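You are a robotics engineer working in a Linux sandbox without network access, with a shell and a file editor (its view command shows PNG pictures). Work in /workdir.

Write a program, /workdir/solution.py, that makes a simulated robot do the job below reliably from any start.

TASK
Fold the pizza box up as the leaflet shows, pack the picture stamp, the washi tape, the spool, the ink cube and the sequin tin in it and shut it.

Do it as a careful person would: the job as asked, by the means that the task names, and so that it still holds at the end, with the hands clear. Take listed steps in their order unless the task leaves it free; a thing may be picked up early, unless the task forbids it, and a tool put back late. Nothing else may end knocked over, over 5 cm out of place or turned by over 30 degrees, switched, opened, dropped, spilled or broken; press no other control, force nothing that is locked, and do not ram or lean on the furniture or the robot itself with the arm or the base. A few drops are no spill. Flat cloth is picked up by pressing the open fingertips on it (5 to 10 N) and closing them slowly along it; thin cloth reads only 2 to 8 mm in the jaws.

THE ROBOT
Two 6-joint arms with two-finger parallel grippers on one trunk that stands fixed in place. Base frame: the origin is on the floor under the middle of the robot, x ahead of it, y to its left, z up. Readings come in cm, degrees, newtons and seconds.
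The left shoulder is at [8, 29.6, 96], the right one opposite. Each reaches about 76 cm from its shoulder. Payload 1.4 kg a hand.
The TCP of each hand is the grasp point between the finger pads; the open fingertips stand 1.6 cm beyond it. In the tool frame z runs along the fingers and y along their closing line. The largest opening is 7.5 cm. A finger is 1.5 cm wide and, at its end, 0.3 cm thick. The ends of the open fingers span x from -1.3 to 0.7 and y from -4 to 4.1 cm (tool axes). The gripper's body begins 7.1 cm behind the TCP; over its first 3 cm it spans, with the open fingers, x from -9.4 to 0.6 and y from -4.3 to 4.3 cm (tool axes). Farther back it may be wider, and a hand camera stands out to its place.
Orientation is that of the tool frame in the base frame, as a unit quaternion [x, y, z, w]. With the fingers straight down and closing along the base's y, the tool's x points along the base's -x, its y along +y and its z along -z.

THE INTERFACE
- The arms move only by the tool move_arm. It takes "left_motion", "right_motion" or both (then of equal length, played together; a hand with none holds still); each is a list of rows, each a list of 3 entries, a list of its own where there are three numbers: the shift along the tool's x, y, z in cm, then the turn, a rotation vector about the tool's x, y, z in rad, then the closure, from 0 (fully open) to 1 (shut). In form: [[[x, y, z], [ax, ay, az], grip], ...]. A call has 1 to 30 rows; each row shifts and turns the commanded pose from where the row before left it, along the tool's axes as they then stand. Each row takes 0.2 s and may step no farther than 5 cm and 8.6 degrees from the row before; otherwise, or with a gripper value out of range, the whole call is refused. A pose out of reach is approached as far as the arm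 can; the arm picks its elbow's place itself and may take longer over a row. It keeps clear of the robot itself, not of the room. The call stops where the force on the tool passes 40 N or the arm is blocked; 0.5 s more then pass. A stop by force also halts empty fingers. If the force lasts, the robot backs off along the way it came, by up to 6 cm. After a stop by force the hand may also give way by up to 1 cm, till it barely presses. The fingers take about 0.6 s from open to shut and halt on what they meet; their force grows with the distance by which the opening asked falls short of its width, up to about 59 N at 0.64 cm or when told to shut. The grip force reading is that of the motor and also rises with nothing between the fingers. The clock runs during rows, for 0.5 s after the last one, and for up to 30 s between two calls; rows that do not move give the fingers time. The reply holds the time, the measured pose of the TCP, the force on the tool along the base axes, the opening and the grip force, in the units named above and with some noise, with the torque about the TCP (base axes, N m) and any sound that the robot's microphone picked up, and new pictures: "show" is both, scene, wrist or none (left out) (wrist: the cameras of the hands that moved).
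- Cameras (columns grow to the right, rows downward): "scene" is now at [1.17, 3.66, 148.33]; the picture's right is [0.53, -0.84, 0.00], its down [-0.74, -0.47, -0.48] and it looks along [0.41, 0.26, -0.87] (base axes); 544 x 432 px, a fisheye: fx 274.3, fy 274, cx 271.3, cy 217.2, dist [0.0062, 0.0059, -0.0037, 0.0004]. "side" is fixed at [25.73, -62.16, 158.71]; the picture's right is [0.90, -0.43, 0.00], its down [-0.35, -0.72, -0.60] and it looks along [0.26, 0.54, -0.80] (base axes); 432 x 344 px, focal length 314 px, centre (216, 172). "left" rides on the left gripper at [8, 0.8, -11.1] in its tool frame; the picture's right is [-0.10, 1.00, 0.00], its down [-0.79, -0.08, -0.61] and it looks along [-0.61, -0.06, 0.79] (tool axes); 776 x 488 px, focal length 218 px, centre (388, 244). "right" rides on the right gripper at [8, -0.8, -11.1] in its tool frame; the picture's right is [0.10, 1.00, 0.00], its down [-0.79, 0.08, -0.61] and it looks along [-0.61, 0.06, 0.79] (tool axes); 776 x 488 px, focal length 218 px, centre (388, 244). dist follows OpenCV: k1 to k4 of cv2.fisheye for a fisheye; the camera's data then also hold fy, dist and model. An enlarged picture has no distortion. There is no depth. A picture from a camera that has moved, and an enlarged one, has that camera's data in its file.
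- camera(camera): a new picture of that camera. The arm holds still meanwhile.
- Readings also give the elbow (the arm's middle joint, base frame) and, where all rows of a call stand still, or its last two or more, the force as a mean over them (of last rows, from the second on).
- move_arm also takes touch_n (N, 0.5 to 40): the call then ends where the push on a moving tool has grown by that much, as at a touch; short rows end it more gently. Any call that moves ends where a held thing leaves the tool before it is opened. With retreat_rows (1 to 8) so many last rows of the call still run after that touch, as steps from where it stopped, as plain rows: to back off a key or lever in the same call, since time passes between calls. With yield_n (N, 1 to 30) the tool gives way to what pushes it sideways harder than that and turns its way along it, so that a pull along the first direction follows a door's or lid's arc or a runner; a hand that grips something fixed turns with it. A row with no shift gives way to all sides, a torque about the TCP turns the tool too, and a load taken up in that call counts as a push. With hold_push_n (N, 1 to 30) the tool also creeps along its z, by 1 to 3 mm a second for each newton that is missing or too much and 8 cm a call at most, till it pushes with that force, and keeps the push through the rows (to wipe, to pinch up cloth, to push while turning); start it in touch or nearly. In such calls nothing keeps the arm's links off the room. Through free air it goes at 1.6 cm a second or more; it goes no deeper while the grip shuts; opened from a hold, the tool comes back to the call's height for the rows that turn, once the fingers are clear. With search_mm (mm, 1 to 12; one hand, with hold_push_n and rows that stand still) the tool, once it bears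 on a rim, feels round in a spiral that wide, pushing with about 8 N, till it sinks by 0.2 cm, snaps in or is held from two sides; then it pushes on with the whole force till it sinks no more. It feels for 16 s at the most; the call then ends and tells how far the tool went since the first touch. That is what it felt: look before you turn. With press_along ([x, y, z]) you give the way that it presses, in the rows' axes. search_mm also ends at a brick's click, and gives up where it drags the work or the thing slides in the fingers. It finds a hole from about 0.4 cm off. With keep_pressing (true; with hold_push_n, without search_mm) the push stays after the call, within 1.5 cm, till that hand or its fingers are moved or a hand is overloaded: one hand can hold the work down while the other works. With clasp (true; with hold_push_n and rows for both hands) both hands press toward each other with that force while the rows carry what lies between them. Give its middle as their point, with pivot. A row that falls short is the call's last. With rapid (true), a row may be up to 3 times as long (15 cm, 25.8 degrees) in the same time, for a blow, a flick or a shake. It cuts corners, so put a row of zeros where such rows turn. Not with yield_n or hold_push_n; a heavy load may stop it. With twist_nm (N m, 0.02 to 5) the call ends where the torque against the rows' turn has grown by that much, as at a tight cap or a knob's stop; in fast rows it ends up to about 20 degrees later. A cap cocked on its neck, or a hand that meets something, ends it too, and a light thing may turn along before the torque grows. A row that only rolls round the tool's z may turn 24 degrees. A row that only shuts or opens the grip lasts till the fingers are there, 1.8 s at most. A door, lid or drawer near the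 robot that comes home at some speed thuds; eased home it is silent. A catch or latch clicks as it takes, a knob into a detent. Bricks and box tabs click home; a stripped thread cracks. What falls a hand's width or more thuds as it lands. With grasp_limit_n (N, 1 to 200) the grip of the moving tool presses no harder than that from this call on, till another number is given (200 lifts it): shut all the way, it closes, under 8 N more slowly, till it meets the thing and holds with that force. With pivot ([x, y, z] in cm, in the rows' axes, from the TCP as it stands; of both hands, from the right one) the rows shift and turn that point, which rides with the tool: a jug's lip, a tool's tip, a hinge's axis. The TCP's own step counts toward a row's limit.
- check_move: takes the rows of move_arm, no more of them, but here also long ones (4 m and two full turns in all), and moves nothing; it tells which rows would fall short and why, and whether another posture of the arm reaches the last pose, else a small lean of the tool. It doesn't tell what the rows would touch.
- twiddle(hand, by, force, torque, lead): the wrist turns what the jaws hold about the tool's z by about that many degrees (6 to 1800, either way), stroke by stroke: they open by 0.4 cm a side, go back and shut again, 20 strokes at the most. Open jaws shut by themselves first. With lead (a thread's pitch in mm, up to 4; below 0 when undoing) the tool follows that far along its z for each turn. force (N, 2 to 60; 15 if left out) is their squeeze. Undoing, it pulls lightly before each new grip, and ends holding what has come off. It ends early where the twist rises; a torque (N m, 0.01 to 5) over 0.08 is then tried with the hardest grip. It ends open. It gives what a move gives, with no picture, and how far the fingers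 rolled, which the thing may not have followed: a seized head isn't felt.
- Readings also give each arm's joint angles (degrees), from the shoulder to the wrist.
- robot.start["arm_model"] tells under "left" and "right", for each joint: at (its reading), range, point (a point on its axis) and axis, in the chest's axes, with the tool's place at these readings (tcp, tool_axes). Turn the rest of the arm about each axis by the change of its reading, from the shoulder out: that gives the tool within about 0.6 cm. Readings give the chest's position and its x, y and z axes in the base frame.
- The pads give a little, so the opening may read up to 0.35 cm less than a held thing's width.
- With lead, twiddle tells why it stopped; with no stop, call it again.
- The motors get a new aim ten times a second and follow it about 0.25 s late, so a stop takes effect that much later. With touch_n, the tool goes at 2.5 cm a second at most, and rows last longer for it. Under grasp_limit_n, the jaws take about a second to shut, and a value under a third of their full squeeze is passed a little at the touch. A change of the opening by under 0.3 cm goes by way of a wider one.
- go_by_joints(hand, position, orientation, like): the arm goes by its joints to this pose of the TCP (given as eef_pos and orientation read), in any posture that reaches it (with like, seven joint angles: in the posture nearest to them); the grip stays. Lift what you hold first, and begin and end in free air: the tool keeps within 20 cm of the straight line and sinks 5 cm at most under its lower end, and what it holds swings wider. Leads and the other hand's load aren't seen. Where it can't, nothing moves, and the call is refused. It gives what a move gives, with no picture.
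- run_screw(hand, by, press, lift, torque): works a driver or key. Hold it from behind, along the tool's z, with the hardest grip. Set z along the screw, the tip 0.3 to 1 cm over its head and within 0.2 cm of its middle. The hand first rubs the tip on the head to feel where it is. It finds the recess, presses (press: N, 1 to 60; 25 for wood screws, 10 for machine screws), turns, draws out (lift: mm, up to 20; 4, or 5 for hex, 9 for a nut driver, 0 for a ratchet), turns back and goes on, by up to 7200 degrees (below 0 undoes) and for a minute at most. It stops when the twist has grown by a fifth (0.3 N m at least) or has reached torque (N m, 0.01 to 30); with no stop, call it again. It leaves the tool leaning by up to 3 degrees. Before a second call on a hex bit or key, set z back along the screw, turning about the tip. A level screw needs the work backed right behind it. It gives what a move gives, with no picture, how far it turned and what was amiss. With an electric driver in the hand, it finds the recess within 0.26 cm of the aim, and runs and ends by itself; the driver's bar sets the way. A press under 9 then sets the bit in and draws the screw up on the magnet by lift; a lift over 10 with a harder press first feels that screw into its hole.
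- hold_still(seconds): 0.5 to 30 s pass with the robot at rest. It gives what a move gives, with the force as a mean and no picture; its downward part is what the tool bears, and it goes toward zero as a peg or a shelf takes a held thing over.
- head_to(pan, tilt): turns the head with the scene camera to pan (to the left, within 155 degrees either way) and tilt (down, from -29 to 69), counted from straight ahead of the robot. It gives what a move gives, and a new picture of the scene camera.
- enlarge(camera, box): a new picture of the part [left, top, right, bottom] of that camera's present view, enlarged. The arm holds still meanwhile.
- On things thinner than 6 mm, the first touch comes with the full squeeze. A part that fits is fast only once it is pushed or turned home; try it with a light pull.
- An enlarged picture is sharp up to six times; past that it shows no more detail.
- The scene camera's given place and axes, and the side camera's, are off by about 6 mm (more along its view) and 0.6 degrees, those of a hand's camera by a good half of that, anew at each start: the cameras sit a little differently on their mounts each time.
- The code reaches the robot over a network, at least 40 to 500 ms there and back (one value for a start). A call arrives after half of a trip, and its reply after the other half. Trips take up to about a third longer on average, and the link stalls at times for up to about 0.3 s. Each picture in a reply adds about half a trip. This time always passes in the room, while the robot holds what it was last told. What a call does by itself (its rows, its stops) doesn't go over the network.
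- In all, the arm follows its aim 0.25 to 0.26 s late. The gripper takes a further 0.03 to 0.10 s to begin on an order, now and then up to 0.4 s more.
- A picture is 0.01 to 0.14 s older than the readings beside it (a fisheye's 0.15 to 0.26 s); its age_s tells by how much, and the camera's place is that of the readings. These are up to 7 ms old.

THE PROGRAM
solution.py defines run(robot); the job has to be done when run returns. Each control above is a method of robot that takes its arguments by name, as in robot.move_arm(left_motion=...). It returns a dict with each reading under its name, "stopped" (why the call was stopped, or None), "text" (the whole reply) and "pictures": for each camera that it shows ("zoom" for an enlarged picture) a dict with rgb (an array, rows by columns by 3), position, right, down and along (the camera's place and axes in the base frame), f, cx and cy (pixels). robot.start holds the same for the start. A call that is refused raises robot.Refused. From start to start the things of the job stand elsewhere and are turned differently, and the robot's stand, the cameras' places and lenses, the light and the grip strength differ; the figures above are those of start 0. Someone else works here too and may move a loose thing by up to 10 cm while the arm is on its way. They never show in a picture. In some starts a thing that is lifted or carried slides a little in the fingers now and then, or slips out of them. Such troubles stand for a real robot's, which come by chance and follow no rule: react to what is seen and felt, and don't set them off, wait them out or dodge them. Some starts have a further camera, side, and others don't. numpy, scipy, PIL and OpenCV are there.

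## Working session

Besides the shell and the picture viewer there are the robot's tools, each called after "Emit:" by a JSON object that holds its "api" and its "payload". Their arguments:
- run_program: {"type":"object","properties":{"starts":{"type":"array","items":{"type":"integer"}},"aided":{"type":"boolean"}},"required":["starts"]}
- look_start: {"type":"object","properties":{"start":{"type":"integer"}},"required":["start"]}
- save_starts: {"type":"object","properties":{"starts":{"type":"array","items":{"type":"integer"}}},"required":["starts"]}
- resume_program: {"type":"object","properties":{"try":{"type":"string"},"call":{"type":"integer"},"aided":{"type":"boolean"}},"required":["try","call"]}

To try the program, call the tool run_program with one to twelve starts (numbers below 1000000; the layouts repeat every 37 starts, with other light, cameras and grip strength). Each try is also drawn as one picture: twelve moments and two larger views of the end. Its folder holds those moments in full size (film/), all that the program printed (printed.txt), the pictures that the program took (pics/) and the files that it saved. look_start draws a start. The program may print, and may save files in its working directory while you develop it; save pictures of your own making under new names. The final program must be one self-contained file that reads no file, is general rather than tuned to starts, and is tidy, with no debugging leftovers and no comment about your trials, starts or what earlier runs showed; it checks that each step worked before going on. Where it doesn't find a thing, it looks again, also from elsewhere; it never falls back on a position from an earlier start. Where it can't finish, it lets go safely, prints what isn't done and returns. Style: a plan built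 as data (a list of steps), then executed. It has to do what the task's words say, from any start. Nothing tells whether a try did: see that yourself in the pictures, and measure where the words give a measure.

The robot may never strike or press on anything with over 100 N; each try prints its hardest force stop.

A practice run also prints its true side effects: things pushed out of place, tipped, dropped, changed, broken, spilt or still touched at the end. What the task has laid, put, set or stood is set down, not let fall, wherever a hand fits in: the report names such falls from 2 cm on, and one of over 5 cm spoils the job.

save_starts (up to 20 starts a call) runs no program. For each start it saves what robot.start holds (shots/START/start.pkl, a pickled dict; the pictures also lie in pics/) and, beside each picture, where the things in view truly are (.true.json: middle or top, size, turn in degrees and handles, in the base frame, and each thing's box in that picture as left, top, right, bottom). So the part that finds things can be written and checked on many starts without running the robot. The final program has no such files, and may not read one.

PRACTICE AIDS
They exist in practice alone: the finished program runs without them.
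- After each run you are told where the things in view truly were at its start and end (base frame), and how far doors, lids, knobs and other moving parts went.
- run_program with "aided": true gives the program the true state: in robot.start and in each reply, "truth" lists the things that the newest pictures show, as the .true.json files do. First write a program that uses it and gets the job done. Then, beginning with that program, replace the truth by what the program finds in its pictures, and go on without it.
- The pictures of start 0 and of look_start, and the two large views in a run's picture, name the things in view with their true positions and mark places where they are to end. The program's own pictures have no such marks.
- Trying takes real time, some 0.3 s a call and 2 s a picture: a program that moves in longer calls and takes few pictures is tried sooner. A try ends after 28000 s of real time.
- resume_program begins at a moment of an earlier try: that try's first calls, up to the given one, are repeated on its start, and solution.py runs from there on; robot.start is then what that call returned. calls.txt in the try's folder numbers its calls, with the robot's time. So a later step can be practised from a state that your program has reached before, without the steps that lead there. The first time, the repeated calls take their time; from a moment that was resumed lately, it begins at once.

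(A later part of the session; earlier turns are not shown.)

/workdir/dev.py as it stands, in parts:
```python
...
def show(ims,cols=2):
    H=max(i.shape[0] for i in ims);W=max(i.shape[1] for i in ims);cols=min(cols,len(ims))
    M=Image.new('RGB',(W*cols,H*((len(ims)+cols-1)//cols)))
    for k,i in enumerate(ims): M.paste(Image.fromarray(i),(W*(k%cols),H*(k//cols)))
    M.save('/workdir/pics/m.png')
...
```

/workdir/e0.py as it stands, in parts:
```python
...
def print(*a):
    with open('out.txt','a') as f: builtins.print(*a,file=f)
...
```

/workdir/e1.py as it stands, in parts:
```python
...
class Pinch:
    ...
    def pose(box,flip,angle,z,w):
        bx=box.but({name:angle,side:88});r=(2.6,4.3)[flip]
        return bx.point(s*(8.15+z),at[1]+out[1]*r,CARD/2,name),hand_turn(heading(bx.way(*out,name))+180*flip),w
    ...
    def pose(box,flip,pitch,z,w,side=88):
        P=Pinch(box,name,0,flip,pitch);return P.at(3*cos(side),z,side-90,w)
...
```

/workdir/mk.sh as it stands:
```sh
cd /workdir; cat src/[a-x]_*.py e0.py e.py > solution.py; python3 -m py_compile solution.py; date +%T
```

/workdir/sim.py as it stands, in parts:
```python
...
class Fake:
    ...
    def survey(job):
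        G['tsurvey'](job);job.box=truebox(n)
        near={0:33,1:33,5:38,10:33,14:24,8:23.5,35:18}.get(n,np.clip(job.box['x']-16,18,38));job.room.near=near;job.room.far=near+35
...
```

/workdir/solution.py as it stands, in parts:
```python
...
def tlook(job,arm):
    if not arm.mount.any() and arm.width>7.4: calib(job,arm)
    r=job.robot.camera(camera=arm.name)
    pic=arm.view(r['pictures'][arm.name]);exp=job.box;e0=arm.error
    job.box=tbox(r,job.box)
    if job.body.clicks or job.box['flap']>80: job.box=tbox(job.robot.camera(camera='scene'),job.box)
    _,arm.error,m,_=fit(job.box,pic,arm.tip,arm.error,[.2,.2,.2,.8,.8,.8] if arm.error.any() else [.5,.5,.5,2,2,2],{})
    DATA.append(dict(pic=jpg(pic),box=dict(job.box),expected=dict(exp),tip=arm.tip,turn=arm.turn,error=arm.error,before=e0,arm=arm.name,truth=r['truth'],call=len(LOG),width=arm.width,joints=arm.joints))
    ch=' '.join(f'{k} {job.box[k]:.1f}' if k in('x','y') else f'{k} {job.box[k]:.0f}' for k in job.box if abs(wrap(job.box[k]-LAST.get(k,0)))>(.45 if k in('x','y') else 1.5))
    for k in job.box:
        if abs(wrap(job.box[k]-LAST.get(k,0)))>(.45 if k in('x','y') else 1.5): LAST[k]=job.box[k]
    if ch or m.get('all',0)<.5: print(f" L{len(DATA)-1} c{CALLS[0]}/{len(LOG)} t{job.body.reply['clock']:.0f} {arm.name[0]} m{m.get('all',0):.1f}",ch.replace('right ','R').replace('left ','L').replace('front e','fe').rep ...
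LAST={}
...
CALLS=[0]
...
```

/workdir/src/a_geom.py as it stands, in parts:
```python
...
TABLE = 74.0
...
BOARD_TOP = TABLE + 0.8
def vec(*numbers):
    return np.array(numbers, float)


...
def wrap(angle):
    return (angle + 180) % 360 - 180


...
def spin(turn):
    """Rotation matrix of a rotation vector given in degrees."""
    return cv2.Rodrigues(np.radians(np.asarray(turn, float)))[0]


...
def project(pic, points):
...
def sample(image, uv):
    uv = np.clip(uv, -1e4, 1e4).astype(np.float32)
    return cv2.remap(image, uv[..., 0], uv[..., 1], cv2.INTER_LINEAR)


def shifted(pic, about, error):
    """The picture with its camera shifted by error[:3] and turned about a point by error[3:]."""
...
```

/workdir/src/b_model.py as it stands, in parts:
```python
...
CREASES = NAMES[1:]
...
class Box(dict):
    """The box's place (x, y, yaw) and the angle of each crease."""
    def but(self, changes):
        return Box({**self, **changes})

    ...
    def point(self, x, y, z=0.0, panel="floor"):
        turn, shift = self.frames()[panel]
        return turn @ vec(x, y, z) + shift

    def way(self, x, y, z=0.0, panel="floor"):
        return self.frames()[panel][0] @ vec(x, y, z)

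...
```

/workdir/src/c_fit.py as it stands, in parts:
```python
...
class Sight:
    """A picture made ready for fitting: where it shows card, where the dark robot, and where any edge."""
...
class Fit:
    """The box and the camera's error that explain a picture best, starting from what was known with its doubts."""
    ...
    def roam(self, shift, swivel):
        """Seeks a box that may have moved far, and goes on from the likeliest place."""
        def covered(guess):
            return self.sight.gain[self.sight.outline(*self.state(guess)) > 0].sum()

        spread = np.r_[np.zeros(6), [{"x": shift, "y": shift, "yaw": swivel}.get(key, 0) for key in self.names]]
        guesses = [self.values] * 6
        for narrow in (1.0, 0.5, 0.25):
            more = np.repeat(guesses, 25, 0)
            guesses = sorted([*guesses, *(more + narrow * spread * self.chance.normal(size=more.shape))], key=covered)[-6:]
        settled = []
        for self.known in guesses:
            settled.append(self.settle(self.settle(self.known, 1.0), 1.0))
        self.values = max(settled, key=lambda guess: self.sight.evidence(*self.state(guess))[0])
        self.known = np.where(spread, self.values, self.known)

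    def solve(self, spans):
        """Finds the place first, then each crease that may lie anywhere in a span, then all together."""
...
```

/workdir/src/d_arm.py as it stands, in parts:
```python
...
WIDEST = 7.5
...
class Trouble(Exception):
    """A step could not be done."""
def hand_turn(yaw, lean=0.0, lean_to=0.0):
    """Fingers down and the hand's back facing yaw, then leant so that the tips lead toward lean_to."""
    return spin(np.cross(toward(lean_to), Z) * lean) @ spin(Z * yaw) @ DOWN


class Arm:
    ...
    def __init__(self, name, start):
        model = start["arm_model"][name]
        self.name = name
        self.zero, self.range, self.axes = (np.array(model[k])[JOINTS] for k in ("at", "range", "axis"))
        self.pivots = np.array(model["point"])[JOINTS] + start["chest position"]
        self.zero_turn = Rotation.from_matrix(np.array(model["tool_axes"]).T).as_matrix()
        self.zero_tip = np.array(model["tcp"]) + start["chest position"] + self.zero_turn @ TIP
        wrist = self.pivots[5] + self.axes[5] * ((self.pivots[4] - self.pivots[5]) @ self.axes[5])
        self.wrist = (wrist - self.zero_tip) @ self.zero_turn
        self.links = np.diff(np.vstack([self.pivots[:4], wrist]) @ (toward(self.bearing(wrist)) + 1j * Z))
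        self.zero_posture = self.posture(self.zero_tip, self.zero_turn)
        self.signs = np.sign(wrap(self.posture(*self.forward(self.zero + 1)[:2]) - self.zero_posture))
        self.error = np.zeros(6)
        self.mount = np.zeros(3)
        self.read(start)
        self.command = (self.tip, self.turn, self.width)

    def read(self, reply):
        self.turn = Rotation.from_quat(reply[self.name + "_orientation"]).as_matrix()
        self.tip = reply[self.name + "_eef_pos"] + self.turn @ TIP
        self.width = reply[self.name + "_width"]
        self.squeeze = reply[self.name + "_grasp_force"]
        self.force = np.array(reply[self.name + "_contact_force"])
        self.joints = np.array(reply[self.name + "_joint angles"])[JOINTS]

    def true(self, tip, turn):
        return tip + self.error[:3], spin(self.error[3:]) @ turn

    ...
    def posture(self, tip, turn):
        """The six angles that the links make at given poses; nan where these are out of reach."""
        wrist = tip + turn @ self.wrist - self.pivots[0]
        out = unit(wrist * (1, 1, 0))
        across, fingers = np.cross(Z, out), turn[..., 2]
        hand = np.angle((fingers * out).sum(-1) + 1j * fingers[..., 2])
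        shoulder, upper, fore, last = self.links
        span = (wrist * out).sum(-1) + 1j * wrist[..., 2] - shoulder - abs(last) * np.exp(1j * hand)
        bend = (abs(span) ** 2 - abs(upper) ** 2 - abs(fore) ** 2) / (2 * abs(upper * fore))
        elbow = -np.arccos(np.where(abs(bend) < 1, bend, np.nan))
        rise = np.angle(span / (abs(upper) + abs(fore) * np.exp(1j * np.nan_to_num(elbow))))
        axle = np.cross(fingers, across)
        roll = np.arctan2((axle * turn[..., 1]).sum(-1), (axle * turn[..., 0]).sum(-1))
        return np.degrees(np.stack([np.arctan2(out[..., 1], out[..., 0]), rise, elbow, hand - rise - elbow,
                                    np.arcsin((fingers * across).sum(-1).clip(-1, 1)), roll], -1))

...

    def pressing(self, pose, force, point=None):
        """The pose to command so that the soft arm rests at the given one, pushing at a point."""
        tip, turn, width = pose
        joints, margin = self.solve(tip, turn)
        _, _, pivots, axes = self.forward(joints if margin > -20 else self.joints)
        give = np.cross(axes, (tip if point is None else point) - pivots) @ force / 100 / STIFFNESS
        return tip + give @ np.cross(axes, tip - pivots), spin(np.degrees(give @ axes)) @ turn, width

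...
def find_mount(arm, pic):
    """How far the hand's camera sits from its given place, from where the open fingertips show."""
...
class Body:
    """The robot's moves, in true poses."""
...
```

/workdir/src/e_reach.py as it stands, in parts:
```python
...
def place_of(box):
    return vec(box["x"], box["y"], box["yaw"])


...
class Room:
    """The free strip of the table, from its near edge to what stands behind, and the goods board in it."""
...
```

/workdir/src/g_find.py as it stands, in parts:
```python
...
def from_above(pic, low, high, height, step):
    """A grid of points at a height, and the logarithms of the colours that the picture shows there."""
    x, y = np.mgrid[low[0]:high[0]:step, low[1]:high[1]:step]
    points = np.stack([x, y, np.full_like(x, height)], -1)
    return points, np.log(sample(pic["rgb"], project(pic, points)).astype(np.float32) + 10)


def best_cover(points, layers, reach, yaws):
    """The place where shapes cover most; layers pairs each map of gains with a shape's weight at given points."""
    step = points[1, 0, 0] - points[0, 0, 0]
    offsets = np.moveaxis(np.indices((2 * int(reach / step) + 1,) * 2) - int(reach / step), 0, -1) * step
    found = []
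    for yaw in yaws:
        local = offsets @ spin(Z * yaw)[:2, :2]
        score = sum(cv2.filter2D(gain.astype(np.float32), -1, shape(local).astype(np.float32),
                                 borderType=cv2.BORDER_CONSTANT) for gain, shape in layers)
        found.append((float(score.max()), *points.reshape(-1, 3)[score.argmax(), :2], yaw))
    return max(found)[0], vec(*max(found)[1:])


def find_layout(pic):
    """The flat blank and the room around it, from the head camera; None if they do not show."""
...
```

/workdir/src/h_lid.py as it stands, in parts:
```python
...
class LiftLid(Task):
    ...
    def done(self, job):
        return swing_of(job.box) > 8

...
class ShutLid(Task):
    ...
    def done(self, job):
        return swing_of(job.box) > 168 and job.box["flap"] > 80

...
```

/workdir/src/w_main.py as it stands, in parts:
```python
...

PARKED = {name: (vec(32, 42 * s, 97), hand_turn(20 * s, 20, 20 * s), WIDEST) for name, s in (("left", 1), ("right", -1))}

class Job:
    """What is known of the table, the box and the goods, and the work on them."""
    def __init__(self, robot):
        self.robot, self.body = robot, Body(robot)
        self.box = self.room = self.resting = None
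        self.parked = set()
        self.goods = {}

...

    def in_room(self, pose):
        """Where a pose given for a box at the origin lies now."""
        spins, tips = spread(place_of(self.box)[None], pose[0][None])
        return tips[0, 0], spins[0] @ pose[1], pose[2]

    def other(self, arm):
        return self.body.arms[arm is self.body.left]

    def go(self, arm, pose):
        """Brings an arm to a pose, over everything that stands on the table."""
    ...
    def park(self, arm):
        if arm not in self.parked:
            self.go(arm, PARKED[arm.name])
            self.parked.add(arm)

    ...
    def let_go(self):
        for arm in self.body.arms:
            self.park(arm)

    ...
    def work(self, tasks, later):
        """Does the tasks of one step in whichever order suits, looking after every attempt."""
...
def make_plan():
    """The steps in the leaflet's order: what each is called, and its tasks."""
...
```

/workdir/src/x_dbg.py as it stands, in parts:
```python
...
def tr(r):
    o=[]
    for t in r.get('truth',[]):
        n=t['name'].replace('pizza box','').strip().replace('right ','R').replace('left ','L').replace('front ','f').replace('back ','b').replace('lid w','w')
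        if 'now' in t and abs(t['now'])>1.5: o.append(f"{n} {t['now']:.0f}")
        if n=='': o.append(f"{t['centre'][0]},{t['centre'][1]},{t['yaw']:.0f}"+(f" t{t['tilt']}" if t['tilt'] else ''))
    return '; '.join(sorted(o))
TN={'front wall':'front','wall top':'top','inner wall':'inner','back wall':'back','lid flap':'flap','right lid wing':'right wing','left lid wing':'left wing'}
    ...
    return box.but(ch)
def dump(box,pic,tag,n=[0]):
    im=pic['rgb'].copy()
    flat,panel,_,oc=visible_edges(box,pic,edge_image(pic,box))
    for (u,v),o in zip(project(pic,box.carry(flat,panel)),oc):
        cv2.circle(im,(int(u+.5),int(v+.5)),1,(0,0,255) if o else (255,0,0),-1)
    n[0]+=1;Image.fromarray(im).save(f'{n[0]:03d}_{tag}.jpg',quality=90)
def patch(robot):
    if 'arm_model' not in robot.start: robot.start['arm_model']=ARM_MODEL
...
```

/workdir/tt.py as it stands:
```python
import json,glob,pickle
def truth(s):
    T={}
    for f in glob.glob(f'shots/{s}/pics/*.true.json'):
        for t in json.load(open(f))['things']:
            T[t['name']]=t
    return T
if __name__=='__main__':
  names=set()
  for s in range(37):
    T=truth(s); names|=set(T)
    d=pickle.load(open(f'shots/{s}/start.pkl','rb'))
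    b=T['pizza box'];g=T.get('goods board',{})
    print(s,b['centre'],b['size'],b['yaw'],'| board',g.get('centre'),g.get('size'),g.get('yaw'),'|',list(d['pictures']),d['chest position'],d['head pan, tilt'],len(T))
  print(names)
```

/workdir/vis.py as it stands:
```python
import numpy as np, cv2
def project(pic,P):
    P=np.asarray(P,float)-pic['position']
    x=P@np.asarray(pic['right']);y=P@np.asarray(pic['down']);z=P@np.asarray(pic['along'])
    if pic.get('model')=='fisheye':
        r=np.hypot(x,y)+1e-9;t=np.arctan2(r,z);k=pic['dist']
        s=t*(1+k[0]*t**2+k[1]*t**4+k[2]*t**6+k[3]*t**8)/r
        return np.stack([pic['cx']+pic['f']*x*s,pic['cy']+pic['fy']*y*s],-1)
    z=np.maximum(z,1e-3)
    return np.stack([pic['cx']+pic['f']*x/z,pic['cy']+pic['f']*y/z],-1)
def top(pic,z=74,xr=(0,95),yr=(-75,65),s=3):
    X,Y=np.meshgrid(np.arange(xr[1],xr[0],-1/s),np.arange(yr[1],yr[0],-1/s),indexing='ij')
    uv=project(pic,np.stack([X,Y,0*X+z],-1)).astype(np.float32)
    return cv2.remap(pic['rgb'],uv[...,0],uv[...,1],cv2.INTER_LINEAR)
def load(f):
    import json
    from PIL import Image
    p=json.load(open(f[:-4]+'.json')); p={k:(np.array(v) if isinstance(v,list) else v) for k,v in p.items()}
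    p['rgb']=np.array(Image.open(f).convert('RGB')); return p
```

```bash
cd /workdir && cat > t2.py <<'EOF'
from dev import *
N=('picture stamp','washi tape','spool','ink cube','sequin tin');H=(2.2,1.8,3.0,2.0,2.2)
ims=[];n=0
for s in range(37):
    pic=pickle.load(open(f'shots/{s}/start.pkl','rb'))['pictures']['left'];T=truth(s)
    if not all(k in T for k in N): continue
    c=np.array(T[N[0]]['centre']);d=np.linalg.norm(c-pic['position'])
    if d>36 : continue
    row=[]
    for k,h in zip(N,H):
        c=np.array(T[k]['centre'])
        p,l=from_above(pic,c-4,c+4,BOARD_TOP+h,.08);row.append((np.exp(l)-10).clip(0,255).astype(np.uint8)[:100,:100])
    ims.append(np.hstack(row));print(s,round(d),end='; ')
show(ims[:12],2)
print([(k,T[k]) for k in N][:2])
EOF
python3 t2.py
```

```text
11 33; 20 35; 24 34; 35 36; [('picture stamp', {'name': 'picture stamp', 'centre': [47.2, 31.2, 75.9], 'size': [5.0, 3.6, 2.2], 'yaw': -45.0, 'tilt': 0, 'foot_top_z': [74.8, 77.0]}), ('washi tape', {'name': 'washi tape', 'centre': [54.3, 37.1, 75.7], 'size': [4.2, 4.2, 1.8], 'yaw': -51.0, 'tilt': 0, 'foot_top_z': [74.8, 76.6], 'box': [339, 290, 357, 306]})]
```

View /workdir/pics/m.png

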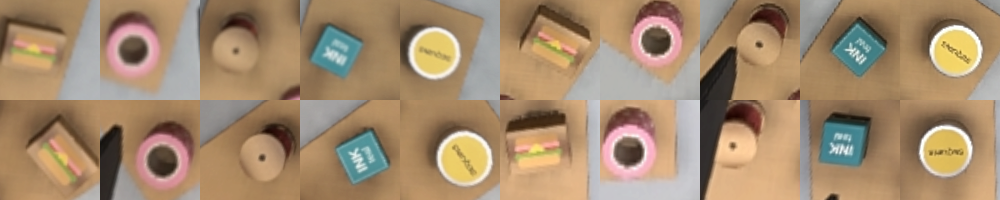

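```bash
cd /workdir && cat > t2.py <<'EOF'
from dev import *
N=('picture stamp','washi tape','spool','ink cube','sequin tin');H=(2.2,1.8,3.0,2.0,2.2)
best={k:[] for k in N}
for run in sorted(glob.glob('runs/*/data.pkl')):
    try: D=pickle.load(open(run,'rb'))
    except Exception: continue
    for d in D:
        for t in d['truth']:
            if t['name'] in N and d['error'].any():
                pic=shifted(d['pic'],d['tip'],d['error']);c=np.array(t['centre']);u,v=project(pic,c)
                if 40<u<736 and 30<v<330: best[t['name']].append((np.linalg.norm(c-pic['position']),pic,t))
pickle.dump(best,open('goods.pkl','wb'))
rows=[]
for k,h in zip(N,H):
    B=sorted(best[k],key=lambda b:b[0]);print(k,len(B),[round(b[0]) for b in B[:40:8]]);row=[]
    for dist,pic,t in B[:40:8]:
        pic=dict(pic,rgb=cv2.imdecode(pic['rgb'],1));x,y=np.mgrid[-4:4:.05,-4:4:.05]
        p=np.stack([x,y,0*x],-1)@spin(Z*t['yaw']).T+(*t['centre'][:2],BOARD_TOP+h)
        row.append(sample(pic['rgb'],project(pic,p)))
    if row: rows.append(np.hstack(row))
show(rows,1)
EOF
python3 t2.py
```

```text
Traceback (most recent call last):
  File "/workdir/t2.py", line 8, in <module>
    for t in d['truth']:
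             ~^^^^^^^^^
TypeError: tuple indices must be integers or slices, not str
```

View /workdir/pics/m.png

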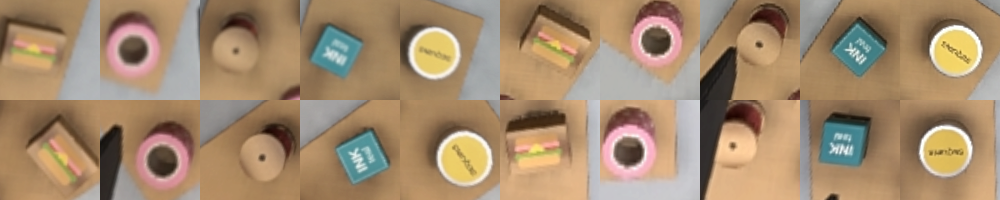

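```bash
cd /workdir && cat > t2.py <<'EOF'
from dev import *
N=('picture stamp','washi tape','spool','ink cube','sequin tin');H=(2.2,1.8,3.0,2.0,2.2)
rows=[]
for s in (0,14):
    d=pickle.load(open(f'runs/033_start{s}/survey.pkl','rb'));pic=d['zoom'];T=truth(s);row=[]
    for k,h in zip(N,H):
        t=T[k];x,y=np.mgrid[-4:4:.04,-4:4:.04]
        p=np.stack([x,y,0*x],-1)@spin(Z*t['yaw']).T+(*t['centre'][:2],BOARD_TOP+h)+{0:(.2,-.4,0),14:(1.1,.7,0)}[s]
        row.append(sample(pic['rgb'],project(pic,p)))
    rows.append(np.hstack(row))
    L=np.log(row[0].astype(float)+10);c=np.median(L.reshape(-1,3),0);L=L-c
    print((np.c_[np.arange(-4,4,.04),(L[70:85,:,0]-L[70:85,:,1]).mean(0),(L[70:85,:,1]-L[70:85,:,2]).mean(0),L[70:85,:,1].mean(0)][76:128:5]).T.round(2))
show(rows,1)
EOF
python3 t2.py
```

```text
[[-0.96 -0.76 -0.56 -0.36 -0.16  0.04  0.24  0.44  0.64  0.84  1.04]
 [ 0.15  0.19  0.06 -0.18 -0.14 -0.01  0.04  0.03  0.03  0.02  0.  ]
 [-0.18 -0.11  0.16  0.31  0.22  0.14  0.13  0.1   0.05  0.02 -0.02]
 [ 0.15  0.02 -0.03  0.1   0.19  0.21  0.19  0.19  0.13  0.03  0.05]]
[[-0.96 -0.76 -0.56 -0.36 -0.16  0.04  0.24  0.44  0.64  0.84  1.04]
 [ 0.06  0.08  0.11  0.15  0.21  0.25 -0.18 -0.24 -0.06  0.03  0.04]
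 [ 0.06  0.08  0.   -0.21 -0.27 -0.03  0.19  0.26  0.12  0.1   0.09]
 [ 0.11  0.11  0.09  0.17  0.12 -0.18  0.13  0.22  0.28  0.25  0.26]]
```

View /workdir/pics/m.png

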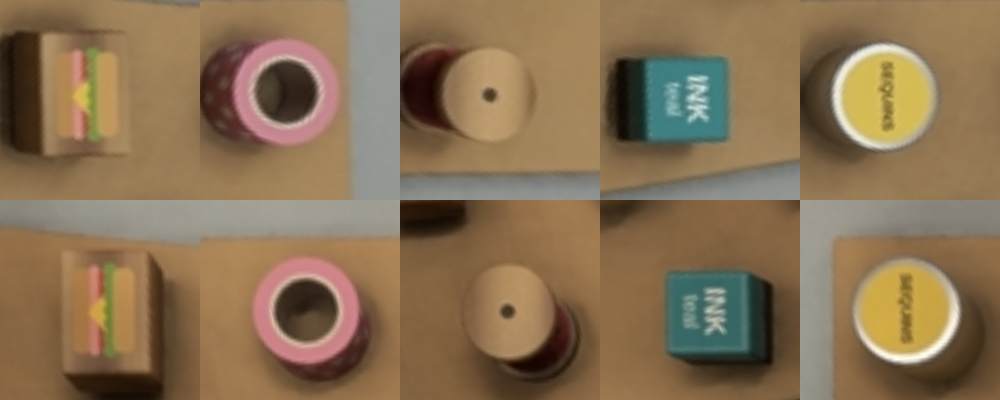

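```bash
cd /workdir && cat >> src/g_find.py <<'EOF'
def disc(radius):
    return lambda xy: np.linalg.norm(xy, axis=-1) < radius


def ring(inner, outer):
    return lambda xy: disc(outer)(xy) & ~disc(inner)(xy)


def bar(length, width, y=0.0):
    return lambda xy: (abs(xy - (0, y)) < (length / 2, width / 2)).all(-1)


def frame(inner, outer):
    return lambda xy: bar(outer, outer)(xy) & ~bar(inner, inner)(xy)


# A thing to pack: its size, the turn after which it looks the same (0 if round), its place in the box, and its
# marks, each a colour, a depth below the top, a shape, and how much that colour there counts for or against it.
Good = namedtuple("Good", "name size symmetry slot marks")

GOODS = [
    Good("ink cube", (3.4, 3.4, 2.0), 90, (-2.7, -4.6),
         [("teal", 0, bar(3.4, 3.4), 0.8), ("teal", 1.5, bar(3.4, 3.4), 0.3), ("teal", 0, frame(3.4, 4.4), -0.5),
          ("teal", 0, ring(4, 5), -1)]),
    Good("spool", (3.8, 3.8, 3.0), 0, (-2.7, -0.2),
         [("wood", 0, ring(0.5, 1.9), 0.6), ("red", 0, disc(1.9), -3), ("red", 2, disc(1.7), 1.5),
          ("shade", 0, disc(0.3), 1), ("shade", 0, ring(0.45, 0.9), -1), ("any", 0, disc(1), -0.6)]),
    Good("washi tape", (4.2, 4.2, 1.8), 0, (-2.7, 4.5),
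         [("pink", 0, ring(1.4, 2.1), 1.1), ("pink", 0, disc(1.3), -0.6), ("pink", 0, ring(2.2, 2.8), -0.5)]),
    Good("sequin tin", (4.4, 4.4, 2.2), 0, (3.0, -3.0),
         [("yellow", 0, disc(1.85), 1.1), ("yellow", 0, ring(1.85, 2.5), -0.9), ("yellow", 0, ring(2.5, 4.5), -2)]),
    Good("picture stamp", (5.0, 3.6, 2.2), 360, (3.0, 3.0),
         [("green", 0, bar(3.6, 0.4, 0.12), 0.8), ("green", 0, bar(5.4, 2.4), -0.9),
          ("salmon", 0, bar(3.6, 0.4, -0.48), 0.8), ("salmon", 0, bar(5.4, 2.4), -0.9)]),
]


def colours(logs):
    """How much of each colour (0 to 1) shows at each point, measured against the brown of the card nearby."""
    tints = np.stack([logs[..., 0] - logs[..., 1], logs[..., 1] - logs[..., 2], logs[..., 1]], -1)
    usual = vec(0.25, 0.33, np.median(logs[..., 1]))
    brown = (abs(tints - usual)[..., :2] < 0.18).all(-1)
    red, yellow, light = np.moveaxis(tints - np.median(np.vstack([tints[brown], [usual] * 200]), 0), -1, 0)
    found = {"teal": -4 * red - 2, "pink": np.min([7 * red - 0.3, -7 * yellow - 1.3, 4 * light + 2.4], 0),
             "yellow": np.minimum(5 * yellow - 1.2, 7 * red + 2.8), "green": 5 * np.minimum(-red, yellow),
             "salmon": 7 * np.minimum(red, -yellow), "red": np.minimum(5 * red - 1, -3 * light - 1.5),
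             "wood": np.min([2 - 9 * abs(red), 2 - 9 * abs(yellow), 4 * light + 2], 0), "shade": 0.4 - 1.2 * light,
             "any": np.ones_like(light)}
    return {name: share.clip(0, 1) for name, share in found.items()}


def find_good(pic, good, near, reach, ground):
    """The foot and yaw of a thing within reach of a point; None if it does not show. ground(xy) gives heights."""
    def shares(shape, weight):
        return lambda xy: weight * shape(xy) / max(1, shape(xy).sum())

    place, yaws = vec(*near[:2], 0), np.arange(0, good.symmetry or 1, 10)
    for step, window in ((0.16, reach), (0.07, 1.0)):
        foot = ground(place[:2])
        maps = {depth: from_above(pic, place - window - 5, place + window + 5, foot + good.size[2] - depth, step)
                for _, depth, *_ in good.marks}
        shown = {depth: colours(logs) for depth, (_, logs) in maps.items()}
        layers = [(shown[depth][colour], shares(shape, weight)) for colour, depth, shape, weight in good.marks]
        score, place = best_cover(maps[0][0], layers, 5, yaws)
        yaws = place[2] + (np.arange(-8, 9, 2) if good.symmetry else yaws)
    return (vec(*place[:2], ground(place[:2])), place[2], score) if score > -0.4 else None


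EOF
cat > t2.py <<'EOF'
from dev import *
def ev(pic,T,tag):
    o=[]
    for g in GOODS:
        if g.name not in T: continue
        c=np.array(T[g.name]['centre']);t=time.time()
        p,yaw,sc=find_good(pic,g,c+(3,2,0),12,lambda xy:BOARD_TOP)
        q=dict(pic,rgb=pic['rgb'].copy());u,v=project(pic,c);r=abs(project(pic,c+pic['right']*3.8)-(u,v)).max();cv2.circle(q['rgb'],(int(u),int(v)),int(r),(30,30,30),-1)
        o.append(f"{(p-c)[0]:4.1f},{(p-c)[1]:4.1f}"+(f" {(yaw-T[g.name]['yaw']+45)%90-45:3.0f}" if g.symmetry else '')+f" {sc:.2f}/{find_good(q,g,c,22,lambda xy:BOARD_TOP)[2]:.2f}")
    print(tag,' | '.join(o))
for s in (0,1,5,10,14,35): ev(pickle.load(open(f'runs/033_start{s}/survey.pkl','rb'))['zoom'],truth(s),s)
for s in (11,20,24,35): ev(pickle.load(open(f'shots/{s}/start.pkl','rb'))['pictures']['left'],truth(s),s)
EOF
time OMP_NUM_THREADS=1 python3 t2.py
```

```text
0 -0.5,-0.6   0 0.69/0.00 | -0.3,-0.4 1.12/0.31 | -0.5,-0.3 0.66/0.01 | -0.5,-0.7 0.50/0.06 | -0.2,-0.5   1 0.93/0.49
1 -0.9, 0.7   1 0.71/0.00 | -0.5, 0.6 1.17/0.37 | -0.4, 0.6 0.73/0.00 | -0.6, 0.7 0.64/0.06 | -0.5, 0.8   0 0.96/0.49
5 -0.1,-0.7   0 0.68/0.00 |  0.3,-0.6 1.20/0.47 |  0.2,-0.5 0.61/0.01 |  0.0,-0.7 0.41/0.05 |  0.2,-0.4  -1 0.92/0.48
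10  0.0,-0.0   1 0.69/0.00 |  0.3,-0.0 1.01/0.44 |  0.3,-0.1 0.60/0.01 |  0.1,-0.1 0.29/0.04 |  0.3,-0.1   0 0.85/0.49
14  0.4, 0.4  -1 0.60/0.00 |  0.6, 0.5 0.90/-0.04 |  0.6, 0.5 0.70/0.03 |  0.6, 0.4 0.68/0.10 |  0.7, 0.4   2 1.02/0.49
35 -0.4, 0.1   0 0.67/0.00 | -0.1,-0.0 0.95/-0.04 | -0.1, 0.1 0.69/0.02 | -0.4,-0.0 0.50/0.00 | -0.1, 0.2  -1 0.96/0.49
11  0.2,-1.2   1 0.49/0.00 |  0.0,-1.2 0.51/0.48 | -0.1,-1.4 0.51/0.01 | -0.2,-1.3 0.11/0.03 |  0.2,-1.4   0 0.82/0.47
20  0.0, 0.7  -2 0.54/0.00 | -0.4, 0.7 0.94/0.65 | -0.8, 0.5 0.46/0.00 | -0.2, 0.4 0.32/0.00 | -0.1, 0.4  -1 0.83/0.48
24  0.6, 0.9   0 0.50/0.00 |  0.6, 0.9 0.76/0.33 |  0.7, 1.0 0.52/0.02 |  0.5, 1.0 0.20/0.46 |  0.9, 0.9  -1 0.87/0.49
35 -0.6,-0.6  -4 0.61/0.00 | -0.4,-1.4 0.97/0.60 | -0.1,-1.6 0.26/0.00 | -0.1,-0.5 0.52/0.00 |  0.2,-1.1  -3 0.73/0.44
real	0m26.597s
user	0m25.757s
sys	0m0.904s
```

```bash
cd /workdir && python3 - <<'EOF'
import re
p='src/g_find.py';s=open(p).read()
s=s.replace('''def best_cover(points, layers, reach, yaws):''','''def best_cover(points, layers, reach, yaws, merit=sum):''')
s=s.replace('''        score = sum(cv2.filter2D(gain.astype(np.float32), -1, shape(local).astype(np.float32),
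                                 borderType=cv2.BORDER_CONSTANT) for gain, shape in layers)
''','''        score = merit([cv2.filter2D(gain.astype(np.float32), -1, shape(local).astype(np.float32),
                                    borderType=cv2.BORDER_CONSTANT) for gain, shape in layers])
''')
a=s.index('# A thing to pack');
s=s[:a]+'''# A thing to pack: its size, the turn after which it looks the same (0 if round), its place in the box, and its
# marks, each a colour, a depth below the top, a shape, and how much that colour there counts for or against it.
Good = namedtuple("Good", "name size symmetry slot marks")

GOODS = [
    Good("ink cube", (3.4, 3.4, 2.0), 90, (-2.7, -4.6),
         [("teal", 0, bar(3.4, 3.4), 1), ("teal", 0, frame(3.4, 4.4), -0.7), ("teal", 0, ring(4, 5), -6)]),
    Good("spool", (3.8, 3.8, 3.0), 0, (-2.7, -0.2),
         [("wood", 0, ring(0.5, 1.9), 1.5), ("red", 0, disc(1.9), -3), ("red", 2, disc(1.7), 0.3),
          ("shade", 0, disc(0.3), 0.7), ("shade", 0, ring(0.45, 0.9), -0.5), ("pink", 0, disc(4), -4)]),
    Good("washi tape", (4.2, 4.2, 1.8), 0, (-2.7, 4.5),
         [("pink", 0, ring(1.4, 2.1), 0.8), ("pink", 0, disc(1.3), -1), ("pink", 0, ring(2.2, 2.8), -0.7)]),
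    Good("sequin tin", (4.4, 4.4, 2.2), 0, (3.0, -3.0),
         [("yellow", 0, disc(1.85), 1), ("yellow", 0, ring(1.9, 2.4), -2), ("yellow", 0, ring(2.5, 4.5), -3),
          ("teal", 0, ring(1.9, 2.6), -6)]),
    Good("picture stamp", (5.0, 3.6, 2.2), 360, (3.0, 3.0),
         [("green", 0, bar(3.6, 0.4, 0.12), 0.5), ("green", 0, bar(5.4, 2.4), -1),
          ("salmon", 0, bar(3.6, 0.4, -0.48), 0.5), ("salmon", 0, bar(5.4, 2.4), -1)]),
]


def colours(logs):
    """How much of each colour (0 to 1) shows at each point, measured against the brown of the card nearby."""
    tints = np.stack([logs[..., 0] - logs[..., 1], logs[..., 1] - logs[..., 2], logs[..., 1]], -1)
    usual = vec(0.25, 0.33, np.median(logs[..., 1]))
    brown = (abs(tints - usual)[..., :2] < 0.18).all(-1)
    red, yellow, light = np.moveaxis(tints - np.median(np.vstack([tints[brown], [usual] * 200]), 0), -1, 0)
    signs = {"teal": [-4 * red - 1.8, 3 * light + 3], "pink": [7 * red, -7 * yellow - 1.3, 4 * light + 2.4],
             "yellow": [6 * yellow - 0.8, 7 * red + 2.8, 4 * light + 1.6], "green": [-5 * red, 5 * yellow],
             "salmon": [7 * red, -7 * yellow], "red": [5 * red - 1, -3 * light - 1.5], "shade": [0.4 - 1.2 * light],
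             "wood": [2 - 9 * abs(red), 2 - 8 * abs(yellow), 4 * light + 3]}
    return {name: np.min(values, 0).clip(0, 1) for name, values in signs.items()}


def find_good(pic, good, near, reach, ground):
    """The foot and yaw of a thing within reach of a point; None if it does not show. ground(point) is a height."""
    def share(shape):
        return lambda xy: shape(xy) / shape(xy).sum()

    def merit(shares):
        return np.prod([part.clip(0) ** weight if weight > 0 else np.exp(weight * part)
                        for part, (*_, weight) in zip(shares, good.marks)], 0)

    place, yaws = vec(*near[:2], 0), np.arange(0, good.symmetry or 1, 10)
    for step, window in ((0.16, reach), (0.07, 1.0)):
        top = ground(place * (1, 1, 0)) + good.size[2]
        maps = {depth: from_above(pic, place - window - 5, place + window + 5, top - depth, step)
                for _, depth, *_ in good.marks}
        shown = {depth: colours(logs) for depth, (_, logs) in maps.items()}
        layers = [(shown[depth][colour], share(shape)) for colour, depth, shape, _ in good.marks]
        score, place = best_cover(maps[0][0], layers, 5, yaws, merit)
        yaws = place[2] + (np.arange(-8, 9, 2) if good.symmetry else yaws)
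    return (vec(*place[:2], top - good.size[2]), place[2], score) if score > -0.4 else None


'''
open(p,'w').write(s)

p='src/d_arm.py';s=open(p).read()
s=s.replace('''        self.error = np.zeros(6)
        self.mount = np.zeros(3)
''','''        self.error, self.errors, self.mount = np.zeros(6), [], None
''')
s=s.replace('''    def pressing(self''','''    def pointing(self, point, aside=0.0):
        """A pose from which the hand's camera has a clear view of a point on the table."""
        bearing = self.bearing(point)
        turns = [hand_turn(bearing + aside, lean, bearing) for lean in range(0, 61, 10)]
        poses = [(point - distance * turn[:, 2] + 4 * Z, turn, WIDEST) for distance in range(8, 45, 6) for turn in turns]
        return max(poses, key=lambda pose: min(4, self.solve(*pose[:2])[1]))

    def pressing(self''')
open(p,'w').write(s)

p='src/w_main.py';s=open(p).read()
a=s.index('        self.box = self.room');b=s.index('    def in_room')
s=s[:a]+'''        self.box = self.room = self.resting = self.view = None
        self.drift, self.spans = (2, 2, 4), {}
        self.parked = set()
        self.goods = {}

    def overview(self, pan=0):
        self.let_go()
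        return self.robot.head_to(pan=pan, tilt=62)["pictures"]["scene"]

    def survey(self):
        """Finds the blank and the table's edges from above, and then lets each hand find its own errors."""
        found = next(filter(None, (find_layout(self.overview(pan)) for pan in (0, -20, 20))), None)
        if not found:
            raise Trouble("the flat box or the goods board is not to be seen")
        self.box, self.room = found
        for arm in sorted(self.body.arms, key=lambda arm: np.linalg.norm(arm.pivots[0] - self.box.point(0, 4))):
            self.park(self.other(arm))
            for aside in (0, 25, -25, 50, -50):
                self.go(arm, arm.pointing(self.box.point(0, 4), aside))
                arm.mount = find_mount(arm, self.robot.enlarge(camera=arm.name, box=FINGERTIPS)["pictures"]["zoom"])
                if arm.mount is not None:
                    break
            else:
                raise Trouble(f"the {arm.name} camera does not show the fingertips")
            self.look(arm)

    def expect(self, changes, shift=1.0, swivel=2.5):
        """Notes what a move should have done. The next look seeks each crease between its old and its new angle."""
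        for name, angle in changes.items():
            low, high = self.spans.get(name, (self.box[name] - 20, self.box[name] + 25))
            self.spans[name] = (min(low, angle - 20), max(high, angle + 25))
        self.box = self.box.but(changes)
        self.drift = np.maximum(self.drift, (shift, shift, swivel))

    def glance(self, arm):
        """Fits the box to a new picture of a hand's camera: the box, the hand's error, the match and the view."""
        pic = arm.view(self.robot.camera(camera=arm.name)["pictures"][arm.name])
        loose = {**dict(zip(("x", "y", "yaw"), self.drift)), **{name: 15 if name in self.spans else 1.5 for name in CREASES}}
        if arm.errors:
            error, doubt = (arm.error + np.median(arm.errors[-20:], 0)) / 2, (0.2, 0.2, 0.2, 0.7, 0.7, 0.35)
        else:
            error, doubt = arm.error, (0.7, 0.7, 0.6, 3, 3, 2)
        fit = Fit(Sight(pic, self.box, self.room), self.box, arm.tip, error, doubt, loose)
        found = fit.solve(self.spans)
        if found[2].get("all", 0) < 0.65:
            fit.roam(5, 15)
            found = max(found, fit.solve(self.spans), key=lambda option: option[2].get("all", 0) + 0.05 * (option is found))
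        return *found, shifted(pic, arm.tip, found[1])

    def look(self, arm):
        """Measures the box with a hand's camera; from farther off and from other sides if it does not show well."""
        back = None
        for aside in (None, 0, 45, -45):
            if aside is not None:
                back = back or (*arm.true(*arm.command[:2]), arm.command[2])
                self.park(self.other(arm))
                self.go(arm, (*arm.pointing(self.box.point(0, 2), aside)[:2], back[2] if self.body.carrying else WIDEST))
            box, error, match, view = self.glance(arm)
            if match.get("all", 0) > 0.55:
                break
        else:
            raise Trouble("the box does not look as it should")
        self.box, self.view, arm.error = box, view, error
        arm.errors.append(error)
        self.drift = (0.2, 0.2, 0.4)
        self.spans = {name: span for name, span in self.spans.items() if match.get(name, 0) < 0.5}
        if back:
            self.go(arm, back)

'''+s[b:]
s=s.replace('''PARKED =''','''FINGERTIPS = [300, 165, 476, 275]
PARKED =''')
open(p,'w').write(s)
p='src/c_fit.py';s=open(p).read()
s=s.replace("guesses = [self.values] * 6","guesses = [self.known] * 6")
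open(p,'w').write(s)
EOF
python3 - <<'EOF'
s=open('/workdir/src/x_dbg.py').read()
a=s.index('def dump');b=s.index('def patch')
open('/workdir/src/x_dbg.py','w').write(s[:a]+s[b:])
EOF
cp e0.py e0_old.py; cat > e0.py <<'EOF'
LOG=[];DATA=[];PICS=[];CALLS=[0];LAST={}
import builtins,traceback
def print(*a):
    with open('out.txt','a') as f: builtins.print(*a,file=f)
_note=Body.note
def note(s,r):
    _note(s,r);LOG.append(({k:v for k,v in r.items() if k!='pictures'},{a.name:a.command for a in s.arms}))
    if r['stopped'] or 'out of reach' in r['text']: print('  !!',len(LOG),str(r['stopped'])[:60],[l[:80] for l in r['text'].split('\n') if 'out of reach' in l])
    if r.get('heard'): print('  ))',len(LOG),str(r['heard'])[:60])
Body.note=note
def flush():
    pickle.dump(LOG,open('log.pkl','wb'));pickle.dump(DATA,open('data.pkl','wb'));pickle.dump(PICS,open('pics.pkl','wb'))
def jpg(pic): return dict(pic,rgb=cv2.imencode('.jpg',pic['rgb'],[1,97])[1])
def short(s): return s.replace('right ','R').replace('left ','L').replace('front e','fe').replace('back e','be')
def known(T): return {TN.get(n,n):t['now'] for t in T if 'now' in t for n in [t['name'].replace('pizza box','').strip()]}
_glance=Job.glance
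def glance(job,arm):
    d=dict(expected=dict(job.box),spans=dict(job.spans),drift=job.drift,tip=arm.tip,turn=arm.turn,before=arm.error,errors=list(arm.errors[-20:]),arm=arm.name,call=len(LOG),width=arm.width,joints=arm.joints,room=dict(vars(job.room)),
           mounts={a.name:a.mount for a in job.body.arms},both={a.name:a.error for a in job.body.arms},resting=job.resting and (job.resting[0].name,*job.resting[1:]),commands={a.name:a.command for a in job.body.arms},clicks=job.body.clicks,goods=dict(job.goods))
    out=box,e,m,view=_glance(job,arm);r=job.robot.last;T=r.get('truth',[]);K=known(T)
    DATA.append(dict(d,pic=jpg(arm.view(r['pictures'][arm.name])),box=dict(box),error=e,truth=T,match=m,n=CALLS[0]))
    ch=[k for k in box if abs(wrap(box[k]-LAST.get(k,0)))>(.9 if k in('x','y') else 3)]
    LAST.update({k:box[k] for k in ch})
    bad=[f'{k} {box[k]:.0f}!={K[k]:.0f}' for k in K if abs(box[k]-K[k])>6]
    if ch or bad or m.get('all',0)<.65: print(f" L{len(DATA)-1} c{CALLS[0]}/{len(LOG)} t{job.body.reply['clock']:.0f} {arm.name[0]} m{m.get('all',0):.1f}",short(' '.join([f'{k} {box[k]:.0f}' for k in ch]+bad)))
    return out
Job.glance=glance
_sb=Job.shift_box
def sb(job,arm,way,goal):
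    print('shift',arm.name,way.key,place_of(job.box).round(0),goal.round(0));_sb(job,arm,way,goal)
Job.shift_box=sb
class Counted:
    def __init__(s,r): s.r=r;s.start=r.start;s.Refused=r.Refused;patch(r)
    def __getattr__(s,n):
        def call(**k):
            CALLS[0]+=1;s.last=r=getattr(s.r,n)(**k)
            if n in('head_to','enlarge') or n=='camera' and KEEP[0]: PICS.append(dict(n=CALLS[0],call=n,args=k,truth=r.get('truth'),pic=jpg(list(r['pictures'].values())[0])))
            return r
        return call
KEEP=[0]
def resumed(robot,d):
    job=Job(robot);job.box=Box(d['box']);job.room=Room(0,0,0);vars(job.room).update(d['room']);job.drift=(.3,.3,1);job.body.clicks=d['clicks'];job.goods=d['goods']
    for a in job.body.arms: a.mount=np.array(d['mounts'][a.name]);a.error=np.array(d['both'][a.name]);a.errors=[a.error]*3;a.command=tuple(map(np.array,d['commands'][a.name]))
    if d['resting']: job.resting=(getattr(job.body,d['resting'][0]),d['resting'][1],tuple(map(np.array,d['resting'][2])))
    CALLS[0]=d['n'];return job
def steps(job,first,last=99):
    plan=make_plan()
    for i in range(first,min(last,len(plan))):
        job.work(plan[i][1],[t for _,l in plan[i+1:i+2] for t in l]);print('done',plan[i][0])
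_run=run
def run(robot):
    try: main(Counted(robot))
    except Trouble as t: print('TROUBLE',t)
    except Exception: print(traceback.format_exc()[-900:])
    finally: flush()
EOF
cat > e.py <<'EOF'
def main(robot):
    job=Job(robot);job.survey();T={t['name']:t for t in robot.start['truth']}
    print(place_of(job.box),T['pizza box']['centre'],T['pizza box']['yaw'],vars(job.room),[(a.mount,a.error) for a in job.body.arms])
    pic=job.overview();u,v=project(pic,vec(*job.room.board[:2],TABLE))
    T.update({t['name']:t for t in robot.enlarge(camera='scene',box=[int(u-70),int(v-70),int(u+70),int(v+70)])['truth']})
    arm=job.body.left;KEEP[0]=1
    for i,g in enumerate(GOODS):
        job.go(arm,arm.pointing(np.array(T[g.name]['centre']),(i-2)*30));robot.camera(camera='left');PICS[-1]['pic']=shifted(arm.view(PICS[-1]['pic']),arm.tip,arm.error);PICS[-1]['T']=T
EOF
sh mk.sh; OMP_NUM_THREADS=1 python3 t2.py
```

```text
20:34:58
0 -0.4,-0.6   0 0.73/0.00 | -0.3,-0.4 0.56/0.08 | -0.5,-0.3 0.82/0.03 | -0.5,-0.6 0.77/0.15 | -0.2,-0.5   1 0.56/0.06
1 -0.9, 0.7   1 0.76/0.00 | -0.5, 0.6 0.58/0.11 | -0.4, 0.6 0.85/0.00 | -0.4, 0.7 0.78/0.13 | -0.5, 0.9   0 0.57/0.06
5  0.0,-0.7   0 0.77/0.00 |  0.3,-0.6 0.57/0.09 |  0.2,-0.5 0.80/0.00 |  0.2,-0.6 0.74/0.16 |  0.2,-0.4  -1 0.55/0.05
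10  0.0,-0.0   1 0.75/0.00 |  0.3,-0.0 0.52/0.13 |  0.3,-0.1 0.81/0.02 |  0.2,-0.0 0.69/0.12 |  0.3,-0.1   0 0.51/0.07
14  0.4, 0.4  -1 0.69/0.00 |  0.6, 0.5 0.45/0.06 |  0.7, 0.5 0.84/0.05 |  0.6, 0.5 0.80/0.19 |  0.7, 0.4   2 0.60/0.05
35 -0.4,-0.0   0 0.72/0.00 | -0.1,-0.0 0.50/0.08 | -0.1, 0.1 0.81/0.04 | -0.3,-0.0 0.79/0.15 | -0.1, 0.2  -1 0.57/0.05
11 -0.0,-1.2   1 0.53/0.00 |  0.0,-1.1 0.31/0.07 | -0.1,-1.4 0.75/0.03 | -0.1,-1.4 0.52/0.09 |  0.2,-1.4   0 0.51/0.05
20 -0.1, 0.7  -4 0.59/0.00 | -0.4, 0.7 0.49/0.09 | -0.8, 0.5 0.70/0.00 | -0.1, 0.4 0.67/0.14 | -0.1, 0.4  -1 0.51/0.05
24  0.5, 0.9   0 0.55/0.00 |  0.6, 0.9 0.41/0.08 |  0.8, 1.0 0.75/0.04 |  0.6, 1.1 0.69/0.24 |  0.9, 0.9  -1 0.53/0.04
35 -0.6,-0.6  -2 0.67/0.00 | -0.4,-1.4 0.43/0.06 | -0.1,-1.7 0.52/0.01 | -0.1,-0.5 0.75/0.16 |  0.2,-1.1  -3 0.46/0.03
```

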